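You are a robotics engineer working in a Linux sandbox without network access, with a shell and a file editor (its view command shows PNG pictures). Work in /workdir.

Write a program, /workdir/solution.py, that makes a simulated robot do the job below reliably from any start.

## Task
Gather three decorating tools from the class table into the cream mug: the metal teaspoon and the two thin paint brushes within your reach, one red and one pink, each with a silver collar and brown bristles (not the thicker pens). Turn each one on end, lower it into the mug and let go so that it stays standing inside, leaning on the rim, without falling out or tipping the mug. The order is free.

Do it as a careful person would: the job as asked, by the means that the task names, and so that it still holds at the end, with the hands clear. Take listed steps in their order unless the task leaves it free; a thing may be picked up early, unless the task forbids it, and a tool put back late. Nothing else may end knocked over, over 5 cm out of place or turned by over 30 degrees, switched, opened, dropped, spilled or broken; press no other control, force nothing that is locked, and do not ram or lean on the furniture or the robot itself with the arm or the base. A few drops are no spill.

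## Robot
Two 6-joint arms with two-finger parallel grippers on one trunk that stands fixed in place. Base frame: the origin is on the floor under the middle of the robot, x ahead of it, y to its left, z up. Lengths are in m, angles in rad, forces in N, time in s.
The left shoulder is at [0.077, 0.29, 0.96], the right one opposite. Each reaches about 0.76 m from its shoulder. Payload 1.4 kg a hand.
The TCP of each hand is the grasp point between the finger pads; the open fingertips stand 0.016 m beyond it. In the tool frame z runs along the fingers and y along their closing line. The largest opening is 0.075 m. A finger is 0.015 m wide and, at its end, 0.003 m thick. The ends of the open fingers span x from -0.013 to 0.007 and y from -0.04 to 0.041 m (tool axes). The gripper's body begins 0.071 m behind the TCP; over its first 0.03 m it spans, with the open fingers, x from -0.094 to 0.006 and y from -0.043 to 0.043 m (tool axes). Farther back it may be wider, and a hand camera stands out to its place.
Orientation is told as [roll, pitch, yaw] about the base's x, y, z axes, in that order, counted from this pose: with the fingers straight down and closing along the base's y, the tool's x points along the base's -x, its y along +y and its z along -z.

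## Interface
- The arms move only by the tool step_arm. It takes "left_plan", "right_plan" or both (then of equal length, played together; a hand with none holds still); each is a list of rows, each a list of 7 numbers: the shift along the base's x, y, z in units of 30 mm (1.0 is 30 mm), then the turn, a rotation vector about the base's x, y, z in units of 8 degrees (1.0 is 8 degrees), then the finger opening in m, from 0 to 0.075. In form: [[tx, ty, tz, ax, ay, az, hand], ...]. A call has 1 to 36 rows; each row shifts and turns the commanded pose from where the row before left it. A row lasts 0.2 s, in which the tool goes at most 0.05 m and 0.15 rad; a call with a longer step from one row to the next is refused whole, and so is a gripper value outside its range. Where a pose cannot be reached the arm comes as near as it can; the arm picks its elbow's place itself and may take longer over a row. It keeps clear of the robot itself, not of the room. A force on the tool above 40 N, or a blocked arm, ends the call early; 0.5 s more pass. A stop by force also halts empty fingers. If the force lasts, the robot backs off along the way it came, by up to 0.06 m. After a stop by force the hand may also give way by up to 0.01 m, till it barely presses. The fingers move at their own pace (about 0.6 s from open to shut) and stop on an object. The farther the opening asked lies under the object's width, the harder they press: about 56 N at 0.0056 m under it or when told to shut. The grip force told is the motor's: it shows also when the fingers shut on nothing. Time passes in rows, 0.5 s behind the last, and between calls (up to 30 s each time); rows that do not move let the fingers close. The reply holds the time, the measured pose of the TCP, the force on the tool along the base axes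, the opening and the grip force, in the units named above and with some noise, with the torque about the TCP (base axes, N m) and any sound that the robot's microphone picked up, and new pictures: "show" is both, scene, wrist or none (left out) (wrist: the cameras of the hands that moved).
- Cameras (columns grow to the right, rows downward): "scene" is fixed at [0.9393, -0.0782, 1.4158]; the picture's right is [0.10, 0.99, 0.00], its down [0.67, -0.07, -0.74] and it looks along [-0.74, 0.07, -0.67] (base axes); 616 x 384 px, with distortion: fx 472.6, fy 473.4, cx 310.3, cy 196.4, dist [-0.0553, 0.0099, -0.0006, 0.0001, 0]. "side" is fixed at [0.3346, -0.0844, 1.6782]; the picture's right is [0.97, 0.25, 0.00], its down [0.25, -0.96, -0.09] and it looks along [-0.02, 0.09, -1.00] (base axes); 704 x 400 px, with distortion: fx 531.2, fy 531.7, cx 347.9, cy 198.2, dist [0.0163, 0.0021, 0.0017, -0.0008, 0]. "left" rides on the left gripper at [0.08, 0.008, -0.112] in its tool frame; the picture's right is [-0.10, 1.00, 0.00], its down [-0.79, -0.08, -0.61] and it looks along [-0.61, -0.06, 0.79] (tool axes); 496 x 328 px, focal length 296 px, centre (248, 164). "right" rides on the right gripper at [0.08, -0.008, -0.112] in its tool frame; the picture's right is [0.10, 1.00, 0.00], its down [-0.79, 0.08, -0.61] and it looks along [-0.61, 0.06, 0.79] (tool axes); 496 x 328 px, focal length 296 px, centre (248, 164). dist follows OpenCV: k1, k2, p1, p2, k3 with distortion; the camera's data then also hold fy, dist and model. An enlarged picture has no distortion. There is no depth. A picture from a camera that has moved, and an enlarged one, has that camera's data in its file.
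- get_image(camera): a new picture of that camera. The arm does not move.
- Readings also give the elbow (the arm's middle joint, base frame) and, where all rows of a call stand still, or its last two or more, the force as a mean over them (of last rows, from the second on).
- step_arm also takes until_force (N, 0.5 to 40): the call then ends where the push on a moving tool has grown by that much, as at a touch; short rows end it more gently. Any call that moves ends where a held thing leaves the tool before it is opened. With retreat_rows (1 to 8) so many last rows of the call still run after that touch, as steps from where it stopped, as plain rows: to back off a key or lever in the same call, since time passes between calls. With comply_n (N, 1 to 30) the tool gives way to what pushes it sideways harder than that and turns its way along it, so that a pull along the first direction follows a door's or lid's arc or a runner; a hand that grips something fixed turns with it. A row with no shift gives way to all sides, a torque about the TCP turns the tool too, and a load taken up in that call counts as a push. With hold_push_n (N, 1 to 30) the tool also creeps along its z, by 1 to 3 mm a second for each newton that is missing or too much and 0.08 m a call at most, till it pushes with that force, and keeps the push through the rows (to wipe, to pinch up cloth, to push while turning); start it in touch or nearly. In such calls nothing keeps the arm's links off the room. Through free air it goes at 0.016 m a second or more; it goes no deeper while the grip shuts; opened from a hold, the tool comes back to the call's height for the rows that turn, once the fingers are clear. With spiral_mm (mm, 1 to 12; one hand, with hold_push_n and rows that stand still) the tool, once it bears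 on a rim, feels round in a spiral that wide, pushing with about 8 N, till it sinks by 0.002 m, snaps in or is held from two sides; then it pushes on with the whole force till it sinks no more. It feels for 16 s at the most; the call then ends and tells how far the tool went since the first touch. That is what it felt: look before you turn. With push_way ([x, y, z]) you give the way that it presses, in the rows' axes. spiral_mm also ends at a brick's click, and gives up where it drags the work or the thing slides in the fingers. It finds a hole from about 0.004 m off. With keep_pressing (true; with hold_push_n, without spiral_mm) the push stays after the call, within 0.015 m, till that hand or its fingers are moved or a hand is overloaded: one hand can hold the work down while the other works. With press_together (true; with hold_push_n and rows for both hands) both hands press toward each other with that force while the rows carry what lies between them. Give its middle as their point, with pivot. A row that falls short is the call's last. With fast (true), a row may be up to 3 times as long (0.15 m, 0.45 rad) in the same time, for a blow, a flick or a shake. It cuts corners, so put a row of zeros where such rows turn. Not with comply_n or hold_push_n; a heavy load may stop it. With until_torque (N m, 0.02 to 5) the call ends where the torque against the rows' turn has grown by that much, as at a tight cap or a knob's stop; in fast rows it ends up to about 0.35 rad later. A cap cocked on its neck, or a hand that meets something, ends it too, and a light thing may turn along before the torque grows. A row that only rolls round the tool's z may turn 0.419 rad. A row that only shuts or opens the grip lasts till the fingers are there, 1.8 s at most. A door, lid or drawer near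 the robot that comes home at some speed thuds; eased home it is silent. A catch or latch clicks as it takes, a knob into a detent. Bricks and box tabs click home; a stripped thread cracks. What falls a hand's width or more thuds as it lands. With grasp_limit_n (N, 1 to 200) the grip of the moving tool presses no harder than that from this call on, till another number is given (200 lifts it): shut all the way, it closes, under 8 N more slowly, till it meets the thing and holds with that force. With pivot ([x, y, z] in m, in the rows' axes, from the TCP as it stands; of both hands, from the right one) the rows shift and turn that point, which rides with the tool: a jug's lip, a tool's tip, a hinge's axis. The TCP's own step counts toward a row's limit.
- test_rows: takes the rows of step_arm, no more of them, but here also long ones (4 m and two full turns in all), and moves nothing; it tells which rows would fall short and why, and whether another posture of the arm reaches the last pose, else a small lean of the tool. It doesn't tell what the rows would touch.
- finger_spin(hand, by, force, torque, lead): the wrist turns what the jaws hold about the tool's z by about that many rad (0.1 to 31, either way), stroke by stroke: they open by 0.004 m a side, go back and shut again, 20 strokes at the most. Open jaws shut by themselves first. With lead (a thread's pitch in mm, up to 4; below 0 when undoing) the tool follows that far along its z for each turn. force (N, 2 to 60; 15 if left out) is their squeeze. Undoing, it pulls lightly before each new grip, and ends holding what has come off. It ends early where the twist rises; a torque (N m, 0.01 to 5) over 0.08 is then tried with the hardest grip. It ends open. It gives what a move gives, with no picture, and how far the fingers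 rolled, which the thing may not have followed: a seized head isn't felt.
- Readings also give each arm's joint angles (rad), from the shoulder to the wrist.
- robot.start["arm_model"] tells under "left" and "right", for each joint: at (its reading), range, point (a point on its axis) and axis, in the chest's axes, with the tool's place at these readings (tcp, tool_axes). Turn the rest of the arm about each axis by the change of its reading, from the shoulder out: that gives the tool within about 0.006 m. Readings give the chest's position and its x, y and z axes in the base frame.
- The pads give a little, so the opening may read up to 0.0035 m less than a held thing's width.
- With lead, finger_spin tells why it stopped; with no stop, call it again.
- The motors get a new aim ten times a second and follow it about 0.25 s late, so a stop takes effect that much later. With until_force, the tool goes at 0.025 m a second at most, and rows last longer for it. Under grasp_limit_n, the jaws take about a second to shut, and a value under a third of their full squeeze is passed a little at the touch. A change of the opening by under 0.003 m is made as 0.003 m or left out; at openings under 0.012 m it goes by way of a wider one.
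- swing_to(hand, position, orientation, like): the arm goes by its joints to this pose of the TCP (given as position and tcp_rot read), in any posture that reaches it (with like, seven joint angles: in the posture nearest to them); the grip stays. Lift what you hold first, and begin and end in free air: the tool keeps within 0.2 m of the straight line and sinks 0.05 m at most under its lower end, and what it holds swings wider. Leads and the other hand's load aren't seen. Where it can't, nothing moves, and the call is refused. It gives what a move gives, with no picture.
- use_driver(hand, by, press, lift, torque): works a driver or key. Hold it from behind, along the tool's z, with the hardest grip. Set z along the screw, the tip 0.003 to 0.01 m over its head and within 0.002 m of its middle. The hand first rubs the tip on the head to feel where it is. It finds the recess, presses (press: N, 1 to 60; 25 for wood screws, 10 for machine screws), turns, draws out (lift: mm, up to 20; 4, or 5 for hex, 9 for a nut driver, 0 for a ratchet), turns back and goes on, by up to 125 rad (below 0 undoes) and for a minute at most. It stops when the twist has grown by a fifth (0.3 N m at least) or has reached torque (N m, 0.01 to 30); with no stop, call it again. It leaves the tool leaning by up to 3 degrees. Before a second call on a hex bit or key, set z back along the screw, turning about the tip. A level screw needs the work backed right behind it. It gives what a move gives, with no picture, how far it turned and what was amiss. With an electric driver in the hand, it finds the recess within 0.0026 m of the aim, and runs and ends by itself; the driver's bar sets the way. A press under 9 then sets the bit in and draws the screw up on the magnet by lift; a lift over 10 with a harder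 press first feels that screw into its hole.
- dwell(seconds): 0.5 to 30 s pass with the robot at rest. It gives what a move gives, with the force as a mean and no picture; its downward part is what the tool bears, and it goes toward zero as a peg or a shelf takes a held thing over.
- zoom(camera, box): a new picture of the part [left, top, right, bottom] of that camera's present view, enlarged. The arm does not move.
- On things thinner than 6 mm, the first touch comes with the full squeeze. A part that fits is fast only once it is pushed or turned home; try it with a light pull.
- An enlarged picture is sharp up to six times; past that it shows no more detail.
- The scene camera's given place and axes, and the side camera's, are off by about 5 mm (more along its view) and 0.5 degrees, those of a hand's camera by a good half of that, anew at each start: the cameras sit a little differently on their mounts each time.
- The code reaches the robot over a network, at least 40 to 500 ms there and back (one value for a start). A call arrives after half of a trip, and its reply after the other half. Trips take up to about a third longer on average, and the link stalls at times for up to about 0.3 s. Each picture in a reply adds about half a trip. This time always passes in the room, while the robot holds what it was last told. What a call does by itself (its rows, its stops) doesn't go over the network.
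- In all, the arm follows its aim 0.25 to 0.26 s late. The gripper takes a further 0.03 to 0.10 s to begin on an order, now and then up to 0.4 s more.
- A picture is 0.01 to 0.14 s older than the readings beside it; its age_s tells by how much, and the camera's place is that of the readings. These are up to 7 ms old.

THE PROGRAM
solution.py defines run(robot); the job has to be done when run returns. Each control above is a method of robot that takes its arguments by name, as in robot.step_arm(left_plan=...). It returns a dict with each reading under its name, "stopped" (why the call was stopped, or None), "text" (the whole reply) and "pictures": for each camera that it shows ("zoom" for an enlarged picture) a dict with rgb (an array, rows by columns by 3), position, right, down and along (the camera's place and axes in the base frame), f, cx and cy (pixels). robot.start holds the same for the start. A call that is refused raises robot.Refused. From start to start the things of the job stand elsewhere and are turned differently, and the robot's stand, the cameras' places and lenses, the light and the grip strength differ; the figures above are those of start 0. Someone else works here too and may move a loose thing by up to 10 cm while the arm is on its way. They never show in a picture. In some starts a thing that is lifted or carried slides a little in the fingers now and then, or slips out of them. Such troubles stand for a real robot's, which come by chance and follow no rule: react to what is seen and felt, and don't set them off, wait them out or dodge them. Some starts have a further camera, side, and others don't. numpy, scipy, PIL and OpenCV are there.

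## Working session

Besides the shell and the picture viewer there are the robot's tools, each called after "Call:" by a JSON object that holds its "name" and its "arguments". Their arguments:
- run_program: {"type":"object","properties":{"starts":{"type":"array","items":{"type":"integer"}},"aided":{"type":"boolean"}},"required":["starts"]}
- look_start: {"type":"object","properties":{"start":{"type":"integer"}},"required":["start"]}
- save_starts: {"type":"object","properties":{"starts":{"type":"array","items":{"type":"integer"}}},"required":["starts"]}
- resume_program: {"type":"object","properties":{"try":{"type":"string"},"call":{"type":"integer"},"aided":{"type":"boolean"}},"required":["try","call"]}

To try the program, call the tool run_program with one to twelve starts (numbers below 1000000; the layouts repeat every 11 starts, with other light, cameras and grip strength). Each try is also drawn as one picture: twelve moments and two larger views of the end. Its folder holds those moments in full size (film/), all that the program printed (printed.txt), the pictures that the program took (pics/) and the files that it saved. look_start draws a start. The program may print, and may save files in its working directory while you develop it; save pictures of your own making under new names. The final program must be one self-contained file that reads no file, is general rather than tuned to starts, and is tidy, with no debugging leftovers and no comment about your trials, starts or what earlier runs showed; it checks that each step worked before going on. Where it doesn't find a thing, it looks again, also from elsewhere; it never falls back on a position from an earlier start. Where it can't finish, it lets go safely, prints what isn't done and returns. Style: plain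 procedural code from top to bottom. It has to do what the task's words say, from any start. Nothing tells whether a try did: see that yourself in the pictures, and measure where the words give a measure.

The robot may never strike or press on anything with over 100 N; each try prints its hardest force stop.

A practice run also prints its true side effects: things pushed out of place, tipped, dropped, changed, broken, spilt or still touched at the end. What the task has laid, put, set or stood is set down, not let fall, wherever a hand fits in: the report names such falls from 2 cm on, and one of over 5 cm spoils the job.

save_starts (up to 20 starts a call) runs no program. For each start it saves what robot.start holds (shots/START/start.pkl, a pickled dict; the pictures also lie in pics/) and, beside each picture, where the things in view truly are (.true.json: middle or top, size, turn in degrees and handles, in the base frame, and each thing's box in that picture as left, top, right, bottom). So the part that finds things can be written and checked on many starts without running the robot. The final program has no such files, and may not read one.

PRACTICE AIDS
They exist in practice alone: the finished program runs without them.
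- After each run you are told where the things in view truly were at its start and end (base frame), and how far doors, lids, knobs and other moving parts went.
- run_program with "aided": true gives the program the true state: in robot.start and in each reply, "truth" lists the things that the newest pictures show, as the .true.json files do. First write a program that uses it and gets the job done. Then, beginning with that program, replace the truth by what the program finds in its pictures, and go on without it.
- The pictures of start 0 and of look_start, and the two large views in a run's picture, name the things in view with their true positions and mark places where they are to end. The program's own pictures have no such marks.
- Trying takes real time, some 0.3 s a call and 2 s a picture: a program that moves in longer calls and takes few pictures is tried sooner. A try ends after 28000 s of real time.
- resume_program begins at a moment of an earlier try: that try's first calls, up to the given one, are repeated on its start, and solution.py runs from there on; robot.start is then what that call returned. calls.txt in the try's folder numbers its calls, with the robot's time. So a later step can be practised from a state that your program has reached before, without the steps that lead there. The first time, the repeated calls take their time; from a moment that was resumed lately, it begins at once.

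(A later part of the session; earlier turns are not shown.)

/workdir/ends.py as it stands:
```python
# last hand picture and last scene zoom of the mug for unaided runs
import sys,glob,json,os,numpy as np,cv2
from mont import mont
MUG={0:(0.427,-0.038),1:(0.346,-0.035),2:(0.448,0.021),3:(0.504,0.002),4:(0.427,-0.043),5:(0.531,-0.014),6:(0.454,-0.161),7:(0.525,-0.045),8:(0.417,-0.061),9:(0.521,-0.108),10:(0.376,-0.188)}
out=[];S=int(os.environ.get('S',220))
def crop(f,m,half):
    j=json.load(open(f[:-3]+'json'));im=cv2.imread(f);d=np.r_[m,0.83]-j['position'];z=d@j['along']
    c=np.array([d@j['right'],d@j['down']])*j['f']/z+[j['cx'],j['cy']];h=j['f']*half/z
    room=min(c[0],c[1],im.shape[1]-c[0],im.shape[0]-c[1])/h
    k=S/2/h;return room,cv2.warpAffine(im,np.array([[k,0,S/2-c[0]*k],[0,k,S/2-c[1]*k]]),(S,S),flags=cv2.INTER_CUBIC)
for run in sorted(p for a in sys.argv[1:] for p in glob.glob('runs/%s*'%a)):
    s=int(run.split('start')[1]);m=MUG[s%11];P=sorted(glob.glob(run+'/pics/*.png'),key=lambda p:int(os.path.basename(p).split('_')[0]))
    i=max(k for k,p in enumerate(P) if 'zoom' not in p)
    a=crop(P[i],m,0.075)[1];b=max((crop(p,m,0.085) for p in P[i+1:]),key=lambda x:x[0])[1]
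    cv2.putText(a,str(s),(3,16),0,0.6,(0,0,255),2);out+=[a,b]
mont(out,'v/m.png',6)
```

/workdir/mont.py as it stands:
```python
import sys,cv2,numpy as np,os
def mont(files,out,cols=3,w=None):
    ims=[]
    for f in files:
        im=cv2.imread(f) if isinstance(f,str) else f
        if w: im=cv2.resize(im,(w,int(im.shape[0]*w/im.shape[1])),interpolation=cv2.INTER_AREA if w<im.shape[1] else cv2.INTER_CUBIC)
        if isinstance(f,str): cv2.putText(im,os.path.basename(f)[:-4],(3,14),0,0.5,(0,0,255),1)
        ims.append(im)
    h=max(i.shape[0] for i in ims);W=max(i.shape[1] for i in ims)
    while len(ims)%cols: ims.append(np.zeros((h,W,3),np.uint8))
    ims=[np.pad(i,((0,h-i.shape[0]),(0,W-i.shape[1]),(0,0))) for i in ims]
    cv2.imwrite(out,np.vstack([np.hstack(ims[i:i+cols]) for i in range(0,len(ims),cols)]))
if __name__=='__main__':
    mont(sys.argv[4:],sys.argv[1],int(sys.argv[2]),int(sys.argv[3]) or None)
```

Call:
{"name": "run_program", "arguments": {"starts": [2012,2013,2014,2015,2016,2017,2018,2019,2020,2021,2022,2023], "aided": false}}

```text
start 2012: the program ran to its end; ended at 271 s after 149 calls; force stops 0; side effects: none; picture: runs/031_start2012/film.png
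truly, at the start (base frame, m): paint brush middle [0.412, 0.157, 0.733], turned 178.0 degrees; desk mug top [0.376, -0.188, 0.739], turned 118.0 degrees; paint brush middle [0.424, -0.008, 0.733], turned 32.0 degrees; teaspoon middle [0.485, -0.291, 0.739], turned 84.0 degrees; mug middle [0.368, -0.172, 0.779], turned 118.0 degrees; work mat middle [0.433, -0.226, 0.731], turned 0.0 degrees; white paper sheet middle [0.429, 0.328, 0.73], its own corners [[0.337, 0.198, 0.73], [0.527, 0.203, 0.73], [0.521, 0.458, 0.73], [0.331, 0.453, 0.73]], 100% lying open; dusting pouch middle [0.587, 0.213, 0.78], turned 80.0 degrees; fluted pastry cutter middle [0.597, 0.144, 0.748], turned 0.0 degrees; cornflour pot middle [0.587, 0.213, 0.749], turned 0.0 degrees; large round pastry cutter middle [0.62, 0.057, 0.745], turned 0.0 degrees; wooden rolling pin middle [0.56, -0.229, 0.743], turned 80.0 degrees; plain cupcake middle [0.608, 0.345, 0.763], turned -113.0 degrees; dusting pouch middle [0.644, -0.128, 0.774], turned 40.0 degrees; yellow fondant bag middle [0.647, -0.269, 0.74], turned 2.0 degrees; cornflour pot middle [0.644, -0.128, 0.749], turned 0.0 degrees
truly, at the end (base frame, m): paint brush middle [0.359, -0.19, 0.804], turned -138.0 degrees; desk mug top [0.375, -0.187, 0.739], turned 117.0 degrees; paint brush middle [0.383, -0.187, 0.794], turned 165.0 degrees; teaspoon middle [0.387, -0.206, 0.803], turned 112.0 degrees; mobile phone middle [0.406, 0.612, 0.734], turned 4.0 degrees; wooden rolling pin middle [0.435, 0.534, 0.743], turned 4.0 degrees; mobile phone middle [0.399, 0.752, 0.734], turned -1.0 degrees
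truly, parts that move: plain cupcake box lid turns from 0 (shut) to 125 (open) degrees: 143.2 at the start, 143.2 to 143.2 on the way, 143.2 at the end; cupcake box lid turns from 0 (shut) to 125 (open) degrees: -0 at the start, -0 to -0 on the way, -0 at the end
The teaspoon and both brushes stand in the mug.

start 2013: the program ran to its end; ended at 309 s after 163 calls; force stops 0; side effects: none; picture: runs/031_start2013/film.png
truly, at the start (base frame, m): paint brush middle [0.29, 0.136, 0.733], turned 59.0 degrees; desk mug top [0.428, -0.025, 0.739], turned 20.0 degrees; paint brush middle [0.397, 0.128, 0.733], turned 47.0 degrees; teaspoon middle [0.532, -0.138, 0.739], turned 7.0 degrees; mug middle [0.445, -0.019, 0.779], turned 20.0 degrees; dusting pouch middle [0.335, 0.353, 0.78], turned 125.0 degrees; fluted pastry cutter middle [0.391, 0.312, 0.748], turned 45.0 degrees; large round pastry cutter middle [0.469, 0.266, 0.745], turned 45.0 degrees; cornflour pot middle [0.335, 0.353, 0.749], turned 45.0 degrees; work mat middle [0.537, -0.066, 0.731], turned 45.0 degrees; white paper sheet middle [0.142, 0.323, 0.73], its own corners [[0.17, 0.166, 0.73], [0.3, 0.304, 0.73], [0.115, 0.48, 0.73], [-0.015, 0.342, 0.73]], 100% lying open; buttercream tub lid middle [0.467, 0.424, 0.772], turned 145.0 degrees; dusting pouch middle [0.617, 0.152, 0.774], turned 85.0 degrees; glass ramekin middle [0.557, 0.303, 0.749], turned 45.0 degrees; plain cupcake middle [0.257, 0.462, 0.763], turned -68.0 degrees; buttercream tub middle [0.467, 0.424, 0.751], turned 145.0 degrees
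truly, at the end (base frame, m): paint brush middle [0.437, -0.014, 0.803], turned 44.0 degrees; desk mug top [0.428, -0.023, 0.739], turned 21.0 degrees; paint brush middle [0.421, -0.031, 0.794], turned -91.0 degrees; teaspoon middle [0.449, -0.036, 0.804], turned 149.0 degrees; cupcake box lid middle [0.266, 0.518, 0.793], turned to -0.0 degrees (shut 0.0, open 125.0); plain cupcake middle [0.259, 0.574, 0.763], turned -145.0 degrees; plain cupcake middle [0.202, 0.519, 0.763], turned 138.0 degrees; cupcake box middle [0.258, 0.518, 0.765], turned 44.0 degrees; plain cupcake middle [0.314, 0.517, 0.763], turned 9.0 degrees; plain cupcake middle [0.257, 0.462, 0.763], turned -68.0 degrees; large mint fondant bag middle [0.011, 0.677, 0.74], turned 135.0 degrees; wooden rolling pin middle [0.001, 0.473, 0.743], turned 49.0 degrees; dusting pouch middle [0.335, 0.353, 0.78], turned 125.0 degrees; gel pen middle [0.463, 0.605, 0.735], turned 37.0 degrees
truly, parts that move: cupcake box lid turns from 0 (shut) to 125 (open) degrees: -0 at the start, -0 to -0 on the way, -0 at the end
The red brush: it no longer lay where it had been seen.
The teaspoon and both brushes stand in the mug.

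start 2014: the program ran to its end; ended at 252 s after 161 calls; force stops 0; side effects: none; picture: runs/031_start2014/film.png
truly, at the start (base frame, m): paint brush middle [0.306, 0.213, 0.733], turned 7.0 degrees; desk mug top [0.346, -0.035, 0.738], turned 122.0 degrees; paint brush middle [0.409, 0.127, 0.733], turned -107.0 degrees; teaspoon middle [0.517, -0.127, 0.739], turned 119.0 degrees; dusting pouch middle [0.335, 0.353, 0.78], turned 125.0 degrees; fluted pastry cutter middle [0.391, 0.312, 0.748], turned 45.0 degrees; large round pastry cutter middle [0.469, 0.266, 0.745], turned 45.0 degrees; mug middle [0.335, -0.018, 0.778], turned 122.0 degrees; cornflour pot middle [0.335, 0.353, 0.749], turned 45.0 degrees; buttercream tub lid middle [0.467, 0.424, 0.772], turned 145.0 degrees; glass ramekin middle [0.557, 0.303, 0.749], turned 45.0 degrees; buttercream tub middle [0.467, 0.424, 0.751], turned 145.0 degrees; dusting pouch middle [0.617, 0.152, 0.774], turned 85.0 degrees; plain cupcake middle [0.257, 0.462, 0.763], turned -68.0 degrees; white paper sheet middle [0.142, 0.323, 0.73], its own corners [[0.17, 0.166, 0.73], [0.3, 0.304, 0.73], [0.115, 0.48, 0.73], [-0.015, 0.342, 0.73]], 100% lying open; cornflour pot middle [0.617, 0.152, 0.749], turned 45.0 degrees
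truly, at the end (base frame, m): paint brush middle [0.342, -0.047, 0.803], turned -74.0 degrees; desk mug top [0.346, -0.035, 0.738], turned 122.0 degrees; paint brush middle [0.352, -0.031, 0.794], turned -142.0 degrees; teaspoon middle [0.344, -0.008, 0.803], turned 80.0 degrees; cupcake box lid middle [0.266, 0.518, 0.793], turned to -0.0 degrees (shut 0.0, open 125.0); plain cupcake middle [0.259, 0.574, 0.763], turned -145.0 degrees; plain cupcake middle [0.202, 0.519, 0.763], turned 138.0 degrees; cupcake box middle [0.258, 0.518, 0.765], turned 44.0 degrees; plain cupcake middle [0.314, 0.517, 0.763], turned 9.0 degrees; plain cupcake middle [0.257, 0.462, 0.763], turned -68.0 degrees; wooden rolling pin middle [0.001, 0.473, 0.743], turned 49.0 degrees; dusting pouch middle [0.335, 0.353, 0.78], turned 125.0 degrees
truly, parts that move: cupcake box lid turns from 0 (shut) to 125 (open) degrees: -0 at the start, -0 to -0 on the way, -0 at the end
The teaspoon and both brushes stand in the mug.

start 2015: the program ran to its end; ended at 360 s after 183 calls; force stops 0; side effects: none; picture: runs/031_start2015/film.png
truly, at the start (base frame, m): paint brush middle [0.64, 0.139, 0.733], turned 89.0 degrees; desk mug top [0.448, 0.021, 0.739], turned -45.0 degrees; paint brush middle [0.535, 0.17, 0.733], turned -156.0 degrees; teaspoon middle [0.346, -0.149, 0.739], turned -173.0 degrees; work mat middle [0.429, -0.113, 0.731], turned -45.0 degrees; mug middle [0.461, 0.009, 0.779], turned -45.0 degrees; wooden rolling pin middle [0.517, -0.205, 0.743], turned 35.0 degrees; yellow fondant bag middle [0.55, -0.294, 0.74], turned -43.0 degrees; dusting pouch middle [0.647, -0.192, 0.774], turned -5.0 degrees; cornflour pot middle [0.647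, -0.192, 0.749], turned -45.0 degrees; plain cupcake box lid middle [0.375, -0.577, 0.862], turned to 143.2 degrees (shut 0.0, open 125.0)
truly, at the end (base frame, m): paint brush middle [0.446, 0.007, 0.803], turned -128.0 degrees; desk mug top [0.448, 0.023, 0.739], turned -45.0 degrees; paint brush middle [0.452, 0.03, 0.795], turned 74.0 degrees; teaspoon middle [0.447, 0.042, 0.801], turned -96.0 degrees; plain cupcake box lid middle [0.375, -0.577, 0.862], turned to 143.2 degrees (shut 0.0, open 125.0); plain cupcake middle [0.346, -0.689, 0.763], turned -45.0 degrees; plain cupcake middle [0.348, -0.768, 0.763], turned 109.0 degrees; plain cupcake box middle [0.387, -0.728, 0.765], turned 2.0 degrees; plain cupcake middle [0.425, -0.687, 0.763], turned 32.0 degrees
truly, parts that move: plain cupcake box lid turns from 0 (shut) to 125 (open) degrees: 143.2 at the start, 143.2 to 143.2 on the way, 143.2 at the end; cupcake box lid turns from 0 (shut) to 125 (open) degrees: -0 at the start, -0 to -0 on the way, -0 at the end
The teaspoon and both brushes stand in the mug.

start 2016: the program ran to its end; ended at 279 s after 188 calls; force stops 0; side effects: none; picture: runs/031_start2016/film.png
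truly, at the start (base frame, m): paint brush middle [0.515, 0.319, 0.733], turned 16.0 degrees; desk mug top [0.504, 0.002, 0.739], turned -91.0 degrees; paint brush middle [0.522, 0.15, 0.733], turned -166.0 degrees; teaspoon middle [0.581, -0.177, 0.739], turned -172.0 degrees; mug middle [0.504, -0.016, 0.779], turned -91.0 degrees; work mat middle [0.583, -0.076, 0.731], turned 0.0 degrees; white paper sheet middle [0.579, 0.478, 0.73], its own corners [[0.487, 0.348, 0.73], [0.677, 0.353, 0.73], [0.671, 0.608, 0.73], [0.481, 0.603, 0.73]], 100% lying open
truly, at the end (base frame, m): paint brush middle [0.492, 0.01, 0.802], turned -54.0 degrees; desk mug top [0.504, 0.002, 0.739], turned -91.0 degrees; paint brush middle [0.507, 0.01, 0.795], turned 40.0 degrees; teaspoon middle [0.515, -0.02, 0.805], turned -75.0 degrees
truly, parts that move: plain cupcake box lid turns from 0 (shut) to 125 (open) degrees: 143.2 at the start, 143.2 to 143.2 on the way, 143.2 at the end; cupcake box lid turns from 0 (shut) to 125 (open) degrees: -0 at the start, -0 to -0 on the way, -0 at the end
The teaspoon and both brushes stand in the mug.

start 2017: the program ran to its end; ended at 257 s after 161 calls; force stops 0; side effects: none; picture: runs/031_start2017/film.png
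truly, at the start (base frame, m): paint brush middle [0.298, 0.215, 0.733], turned 13.0 degrees; desk mug top [0.427, -0.042, 0.739], turned 70.0 degrees; paint brush middle [0.372, 0.072, 0.733], turned 51.0 degrees; teaspoon middle [0.523, -0.142, 0.739], turned -65.0 degrees; dusting pouch middle [0.335, 0.353, 0.78], turned 125.0 degrees; fluted pastry cutter middle [0.391, 0.312, 0.748], turned 45.0 degrees; large round pastry cutter middle [0.469, 0.267, 0.745], turned 45.0 degrees; cornflour pot middle [0.335, 0.353, 0.749], turned 45.0 degrees; mug middle [0.433, -0.026, 0.779], turned 70.0 degrees; buttercream tub lid middle [0.467, 0.425, 0.772], turned 145.0 degrees; glass ramekin middle [0.557, 0.304, 0.749], turned 45.0 degrees; white paper sheet middle [0.142, 0.323, 0.73], its own corners [[0.17, 0.166, 0.73], [0.3, 0.304, 0.73], [0.115, 0.48, 0.73], [-0.016, 0.342, 0.73]], 100% lying open; buttercream tub middle [0.467, 0.425, 0.751], turned 145.0 degrees; plain cupcake middle [0.257, 0.462, 0.763], turned -68.0 degrees; dusting pouch middle [0.617, 0.152, 0.774], turned 85.0 degrees; cornflour pot middle [0.617, 0.152, 0.749], turned 45.0 degrees
truly, at the end (base frame, m): paint brush middle [0.431, -0.055, 0.803], turned -61.0 degrees; desk mug top [0.43, -0.041, 0.739], turned 72.0 degrees; paint brush middle [0.434, -0.034, 0.794], turned -91.0 degrees; teaspoon middle [0.454, -0.037, 0.805], turned -7.0 degrees; cupcake box lid middle [0.266, 0.518, 0.793], turned to -0.0 degrees (shut 0.0, open 125.0); plain cupcake middle [0.202, 0.519, 0.763], turned 138.0 degrees; cupcake box middle [0.258, 0.518, 0.765], turned 44.0 degrees; plain cupcake middle [0.314, 0.517, 0.763], turned 9.0 degrees; plain cupcake middle [0.257, 0.462, 0.763], turned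 -68.0 degrees; wooden rolling pin middle [0.001, 0.473, 0.743], turned 49.0 degrees; dusting pouch middle [0.335, 0.353, 0.78], turned 125.0 degrees
truly, parts that move: cupcake box lid turns from 0 (shut) to 125 (open) degrees: -0 at the start, -0 to -0 on the way, -0 at the end
The teaspoon and both brushes stand in the mug.

start 2018: the program ran to its end; ended at 290 s after 176 calls; force stops 0; side effects: none; picture: runs/031_start2018/film.png
truly, at the start (base frame, m): paint brush middle [0.339, 0.177, 0.733], turned 56.0 degrees; desk mug top [0.531, -0.013, 0.739], turned -118.0 degrees; paint brush middle [0.474, 0.175, 0.733], turned -70.0 degrees; teaspoon middle [0.646, -0.146, 0.739], turned -175.0 degrees; mug middle [0.523, -0.029, 0.779], turned -118.0 degrees; dusting pouch middle [0.406, 0.353, 0.78], turned 125.0 degrees; white paper sheet middle [0.213, 0.323, 0.73], its own corners [[0.24, 0.166, 0.73], [0.371, 0.304, 0.73], [0.186, 0.48, 0.73], [0.055, 0.342, 0.73]], 100% lying open; fluted pastry cutter middle [0.462, 0.312, 0.748], turned 45.0 degrees; cornflour pot middle [0.406, 0.353, 0.749], turned 45.0 degrees; work mat middle [0.608, -0.066, 0.731], turned 45.0 degrees; large round pastry cutter middle [0.54, 0.267, 0.745], turned 45.0 degrees; plain cupcake middle [0.327, 0.462, 0.763], turned -68.0 degrees; cupcake box lid middle [0.336, 0.518, 0.793], turned to -0.0 degrees (shut 0.0, open 125.0); buttercream tub lid middle [0.538, 0.425, 0.772], turned 145.0 degrees; plain cupcake middle [0.273, 0.519, 0.763], turned 138.0 degrees; wooden rolling pin middle [0.699, 0.022, 0.743], turned 125.0 degrees
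truly, at the end (base frame, m): paint brush middle [0.551, -0.013, 0.807], turned -19.0 degrees; desk mug top [0.531, -0.013, 0.739], turned -118.0 degrees; paint brush middle [0.525, -0.004, 0.794], turned -91.0 degrees; teaspoon middle [0.549, -0.026, 0.808], turned -42.0 degrees; cupcake box lid middle [0.336, 0.518, 0.793], turned to -0.0 degrees (shut 0.0, open 125.0); plain cupcake middle [0.273, 0.519, 0.763], turned 138.0 degrees; plain cupcake middle [0.33, 0.574, 0.763], turned -145.0 degrees; cupcake box middle [0.329, 0.518, 0.765], turned 44.0 degrees; large mint fondant bag middle [0.082, 0.677, 0.74], turned 135.0 degrees; plain cupcake middle [0.327, 0.462, 0.763], turned -68.0 degrees; plain cupcake middle [0.384, 0.517, 0.763], turned 9.0 degrees; wooden rolling pin middle [0.071, 0.473, 0.743], turned 49.0 degrees; mobile phone middle [-0.005, 0.508, 0.734], turned 49.0 degrees
truly, parts that move: cupcake box lid turns from 0 (shut) to 125 (open) degrees: -0 at the start, -0 to -0 on the way, -0 at the end
The red brush: it no longer lay where it had been seen.
The teaspoon and both brushes stand in the mug.

start 2019: the program ran to its end; ended at 255 s after 161 calls; force stops 0; side effects: none; picture: runs/031_start2019/film.png
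truly, at the start (base frame, m): paint brush middle [0.47, 0.178, 0.733], turned 14.0 degrees; desk mug top [0.454, -0.161, 0.739], turned 146.0 degrees; paint brush middle [0.527, 0.034, 0.733], turned 40.0 degrees; teaspoon middle [0.454, -0.271, 0.739], turned 164.0 degrees; mug middle [0.439, -0.151, 0.779], turned 146.0 degrees; work mat middle [0.483, -0.176, 0.731], turned 0.0 degrees; white paper sheet middle [0.479, 0.378, 0.73], its own corners [[0.387, 0.248, 0.73], [0.577, 0.253, 0.73], [0.571, 0.508, 0.73], [0.381, 0.503, 0.73]], 100% lying open; wooden rolling pin middle [0.61, -0.179, 0.743], turned 80.0 degrees; wooden rolling pin middle [0.485, 0.584, 0.743], turned 4.0 degrees; mobile phone middle [0.456, 0.662, 0.734], turned 4.0 degrees; yellow fondant bag middle [0.697, -0.219, 0.74], turned 2.0 degrees; dusting pouch middle [0.694, -0.078, 0.774], turned 40.0 degrees; cornflour pot middle [0.694, -0.078, 0.749], turned 0.0 degrees; dusting pouch middle [0.637, 0.263, 0.78], turned 80.0 degrees
truly, at the end (base frame, m): paint brush middle [0.441, -0.164, 0.802], turned 44.0 degrees; desk mug top [0.456, -0.158, 0.739], turned 147.0 degrees; paint brush middle [0.465, -0.163, 0.795], turned -167.0 degrees; teaspoon middle [0.461, -0.134, 0.805], turned 94.0 degrees
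truly, parts that move: cupcake box lid turns from 0 (shut) to 125 (open) degrees: -0 at the start, -0 to -0 on the way, -0 at the end
The teaspoon and both brushes stand in the mug.

start 2020: the program ran to its end; ended at 336 s after 174 calls; force stops 0; side effects: none; picture: runs/031_start2020/film.png
truly, at the start (base frame, m): paint brush middle [0.556, 0.253, 0.733], turned 173.0 degrees; desk mug top [0.525, -0.045, 0.739], turned -106.0 degrees; paint brush middle [0.531, 0.138, 0.733], turned 44.0 degrees; teaspoon middle [0.564, -0.322, 0.738], turned -79.0 degrees; mug middle [0.52, -0.062, 0.779], turned -106.0 degrees; work mat middle [0.583, -0.126, 0.731], turned 0.0 degrees; wooden rolling pin middle [0.585, 0.634, 0.743], turned 4.0 degrees; white paper sheet middle [0.579, 0.428, 0.73], its own corners [[0.487, 0.298, 0.73], [0.677, 0.303, 0.73], [0.671, 0.558, 0.73], [0.481, 0.553, 0.73]], 100% lying open; mobile phone middle [0.556, 0.712, 0.734], turned 4.0 degrees; wooden rolling pin middle [0.71, -0.129, 0.743], turned 80.0 degrees; mobile phone middle [0.549, 0.852, 0.734], turned -1.0 degrees
truly, at the end (base frame, m): paint brush middle [0.505, -0.025, 0.814], turned 162.0 degrees; desk mug top [0.525, -0.045, 0.739], turned -106.0 degrees; paint brush middle [0.528, -0.036, 0.794], turned -147.0 degrees; teaspoon middle [0.545, -0.054, 0.803], turned 154.0 degrees
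truly, parts that move: plain cupcake box lid turns from 0 (shut) to 125 (open) degrees: 143.2 at the start, 143.2 to 143.2 on the way, 143.2 at the end; cupcake box lid turns from 0 (shut) to 125 (open) degrees: -0 at the start, -0 to -0 on the way, -0 at the end
The teaspoon and both brushes stand in the mug.

start 2021: the program ran to its end; ended at 266 s after 159 calls; force stops 0; side effects: none; picture: runs/031_start2021/film.png
truly, at the start (base frame, m): paint brush middle [0.262, 0.193, 0.733], turned 60.0 degrees; desk mug top [0.417, -0.061, 0.739], turned 134.0 degrees; paint brush middle [0.37, 0.17, 0.733], turned -177.0 degrees; teaspoon middle [0.575, -0.1, 0.739], turned 65.0 degrees; mug middle [0.405, -0.048, 0.779], turned 134.0 degrees; dusting pouch middle [0.335, 0.353, 0.78], turned 125.0 degrees; fluted pastry cutter middle [0.391, 0.312, 0.748], turned 45.0 degrees; cornflour pot middle [0.335, 0.353, 0.749], turned 45.0 degrees; large round pastry cutter middle [0.469, 0.266, 0.745], turned 45.0 degrees; white paper sheet middle [0.142, 0.323, 0.73], its own corners [[0.17, 0.166, 0.73], [0.3, 0.304, 0.73], [0.115, 0.48, 0.73], [-0.015, 0.342, 0.73]], 100% lying open; work mat middle [0.537, -0.066, 0.731], turned 45.0 degrees; plain cupcake middle [0.257, 0.462, 0.763], turned -68.0 degrees; buttercream tub lid middle [0.467, 0.424, 0.772], turned 145.0 degrees; cupcake box lid middle [0.266, 0.518, 0.793], turned to -0.0 degrees (shut 0.0, open 125.0); buttercream tub middle [0.467, 0.424, 0.751], turned 145.0 degrees; glass ramekin middle [0.557, 0.303, 0.749], turned 45.0 degrees
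truly, at the end (base frame, m): paint brush middle [0.404, -0.066, 0.803], turned -137.0 degrees; desk mug top [0.418, -0.061, 0.739], turned 134.0 degrees; paint brush middle [0.408, -0.072, 0.795], turned 103.0 degrees; teaspoon middle [0.436, -0.071, 0.802], turned 151.0 degrees; cupcake box lid middle [0.266, 0.518, 0.793], turned to -0.0 degrees (shut 0.0, open 125.0); plain cupcake middle [0.202, 0.519, 0.763], turned 138.0 degrees; cupcake box middle [0.258, 0.518, 0.765], turned 44.0 degrees; plain cupcake middle [0.257, 0.462, 0.763], turned -68.0 degrees; dusting pouch middle [0.336, 0.353, 0.78], turned 126.0 degrees; wooden rolling pin middle [0.001, 0.473, 0.743], turned 49.0 degrees
truly, parts that move: cupcake box lid turns from 0 (shut) to 125 (open) degrees: -0 at the start, -0 to -0 on the way, -0 at the end
The teaspoon and both brushes stand in the mug.

start 2022: the program ran to its end; ended at 380 s after 191 calls; force stops 0; side effects: none; picture: runs/031_start2022/film.png
truly, at the start (base frame, m): paint brush middle [0.492, 0.172, 0.733], turned -28.0 degrees; desk mug top [0.521, -0.108, 0.739], turned 3.0 degrees; paint brush middle [0.585, 0.023, 0.733], turned -161.0 degrees; teaspoon middle [0.627, -0.235, 0.739], turned 88.0 degrees; mug middle [0.539, -0.107, 0.779], turned 3.0 degrees; work mat middle [0.583, -0.176, 0.731], turned 0.0 degrees; wooden rolling pin middle [0.71, -0.179, 0.743], turned 80.0 degrees; white paper sheet middle [0.579, 0.378, 0.73], its own corners [[0.487, 0.248, 0.73], [0.677, 0.253, 0.73], [0.671, 0.508, 0.73], [0.481, 0.503, 0.73]], 100% lying open; wooden rolling pin middle [0.585, 0.584, 0.743], turned 4.0 degrees; mobile phone middle [0.556, 0.662, 0.734], turned 4.0 degrees
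truly, at the end (base frame, m): paint brush middle [0.496, -0.111, 0.809], turned -25.0 degrees; desk mug top [0.522, -0.108, 0.739], turned 3.0 degrees; paint brush middle [0.508, -0.091, 0.802], turned 116.0 degrees; teaspoon middle [0.523, -0.082, 0.805], turned -97.0 degrees
truly, parts that move: plain cupcake box lid turns from 0 (shut) to 125 (open) degrees: 143.2 at the start, 143.2 to 143.2 on the way, 143.2 at the end; cupcake box lid turns from 0 (shut) to 125 (open) degrees: -0 at the start, -0 to -0 on the way, -0 at the end
The teaspoon: it no longer lay where it had been seen.
The teaspoon and both brushes stand in the mug.

start 2023: the program ran to its end; ended at 329 s after 194 calls; force stops 0; side effects: none; picture: runs/031_start2023/film.png
truly, at the start (base frame, m): paint brush middle [0.412, 0.157, 0.733], turned 178.0 degrees; desk mug top [0.376, -0.188, 0.739], turned 118.0 degrees; paint brush middle [0.424, -0.008, 0.733], turned 32.0 degrees; teaspoon middle [0.485, -0.291, 0.739], turned 84.0 degrees; mug middle [0.368, -0.172, 0.779], turned 118.0 degrees; wooden rolling pin middle [0.435, 0.534, 0.743], turned 4.0 degrees; work mat middle [0.433, -0.226, 0.731], turned 0.0 degrees; mobile phone middle [0.406, 0.612, 0.734], turned 4.0 degrees; white paper sheet middle [0.429, 0.328, 0.73], its own corners [[0.337, 0.198, 0.73], [0.527, 0.203, 0.73], [0.521, 0.458, 0.73], [0.331, 0.453, 0.73]], 100% lying open; wooden rolling pin middle [0.56, -0.229, 0.743], turned 80.0 degrees; plain cupcake middle [0.61, 0.424, 0.763], turned 93.0 degrees; plain cupcake middle [0.608, 0.345, 0.763], turned -113.0 degrees; cupcake box lid middle [0.654, 0.379, 0.793], turned to -0.0 degrees (shut 0.0, open 125.0); yellow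 fondant bag middle [0.647, -0.269, 0.74], turned 2.0 degrees; cupcake box middle [0.649, 0.384, 0.765], turned -1.0 degrees; dusting pouch middle [0.644, -0.128, 0.774], turned 40.0 degrees
truly, at the end (base frame, m): paint brush middle [0.363, -0.198, 0.803], turned 20.0 degrees; desk mug top [0.374, -0.186, 0.739], turned 117.0 degrees; paint brush middle [0.38, -0.181, 0.794], turned -138.0 degrees; teaspoon middle [0.375, -0.162, 0.804], turned -92.0 degrees; mobile phone middle [0.406, 0.612, 0.734], turned 4.0 degrees; wooden rolling pin middle [0.435, 0.534, 0.743], turned 4.0 degrees; mobile phone middle [0.399, 0.752, 0.734], turned -1.0 degrees
truly, parts that move: cupcake box lid turns from 0 (shut) to 125 (open) degrees: -0 at the start, -0 to -0 on the way, -0 at the end; plain cupcake box lid turns from 0 (shut) to 125 (open) degrees: 143.2 at the start, 143.2 to 143.2 on the way, 143.2 at the end
The pink brush: it no longer lay where it had been seen.
The teaspoon and both brushes stand in the mug.
```

```bash
cd /workdir && python3 ends.py 031; python3 - <<'E'
import re,glob
print(open('/workdir/t39.py').read())
E
```

```text
# true end state: distance of each tool's shaft from the mug's axis at rim height (on the rim = ~30+), lean angle
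exec(open('dev/lib.py').read())
def true_line(t,name,by_head):
    c=np.array(t['centre']);L=LENGTH[name]+0.001*(name!='teaspoon')
    if name=='teaspoon':
        el=np.radians(t['tilt']);el=min(el,np.pi-el);el=max(el,np.arcsin(min((c[2]-0.742)/0.07,1))-0.1)
    else: el=np.arcsin(min((c[2]-0.7395)/(L/2),1))
    r=np.cos(el)*heading(np.radians(t['yaw']))*(1 if by_head else -1)+np.sin(el)*UP
    return c-L/2*r,r
def job(run):
    log=pickle.load(open(f'runs/{run}/log.pkl','rb'));E=events(run);out=[];last={}
    for n,kw,r in log:
        for k in list(LENGTH)+['mug']:
            t=true_thing(r,k)
            if t: last[k]=t
    m=last['mug'];mc=np.array(m['centre'])-0.019*heading(np.radians(m['yaw']));st=E[-1]['standing']
    fits={e['name']:e['found'] for e in E if e['tag']=='stand'}
    for name in st:
        t=last[name]
        if t['centre'][2]<0.77: continue
        f,r=true_line(t,name,st[name]['by_head']);at=lambda f,r:(f+r*(0.827-f[2])/r[2])
        g=fits[name][0];gf=g['foot']+np.r_[mc[:2],TABLE]
        out.append('%s r%2.0f l%2.0f (fit top%2.0f foot%2.0f)'%(name[:4],1000*norm((at(f,r)-mc)[:2]),np.degrees(np.arccos(r[2])),1000*norm((at(f,r)-at(gf,g['rise']))[:2]),1000*norm((f-gf)[:2])))
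    return run[4:]+' '+' | '.join(out)
if __name__=='__main__':
  from multiprocessing import Pool
  print('\n'.join(Pool(2).map(job,sorted(os.path.basename(p) for a in sys.argv[1:] for p in glob.glob('runs/%s*'%a)))))
```

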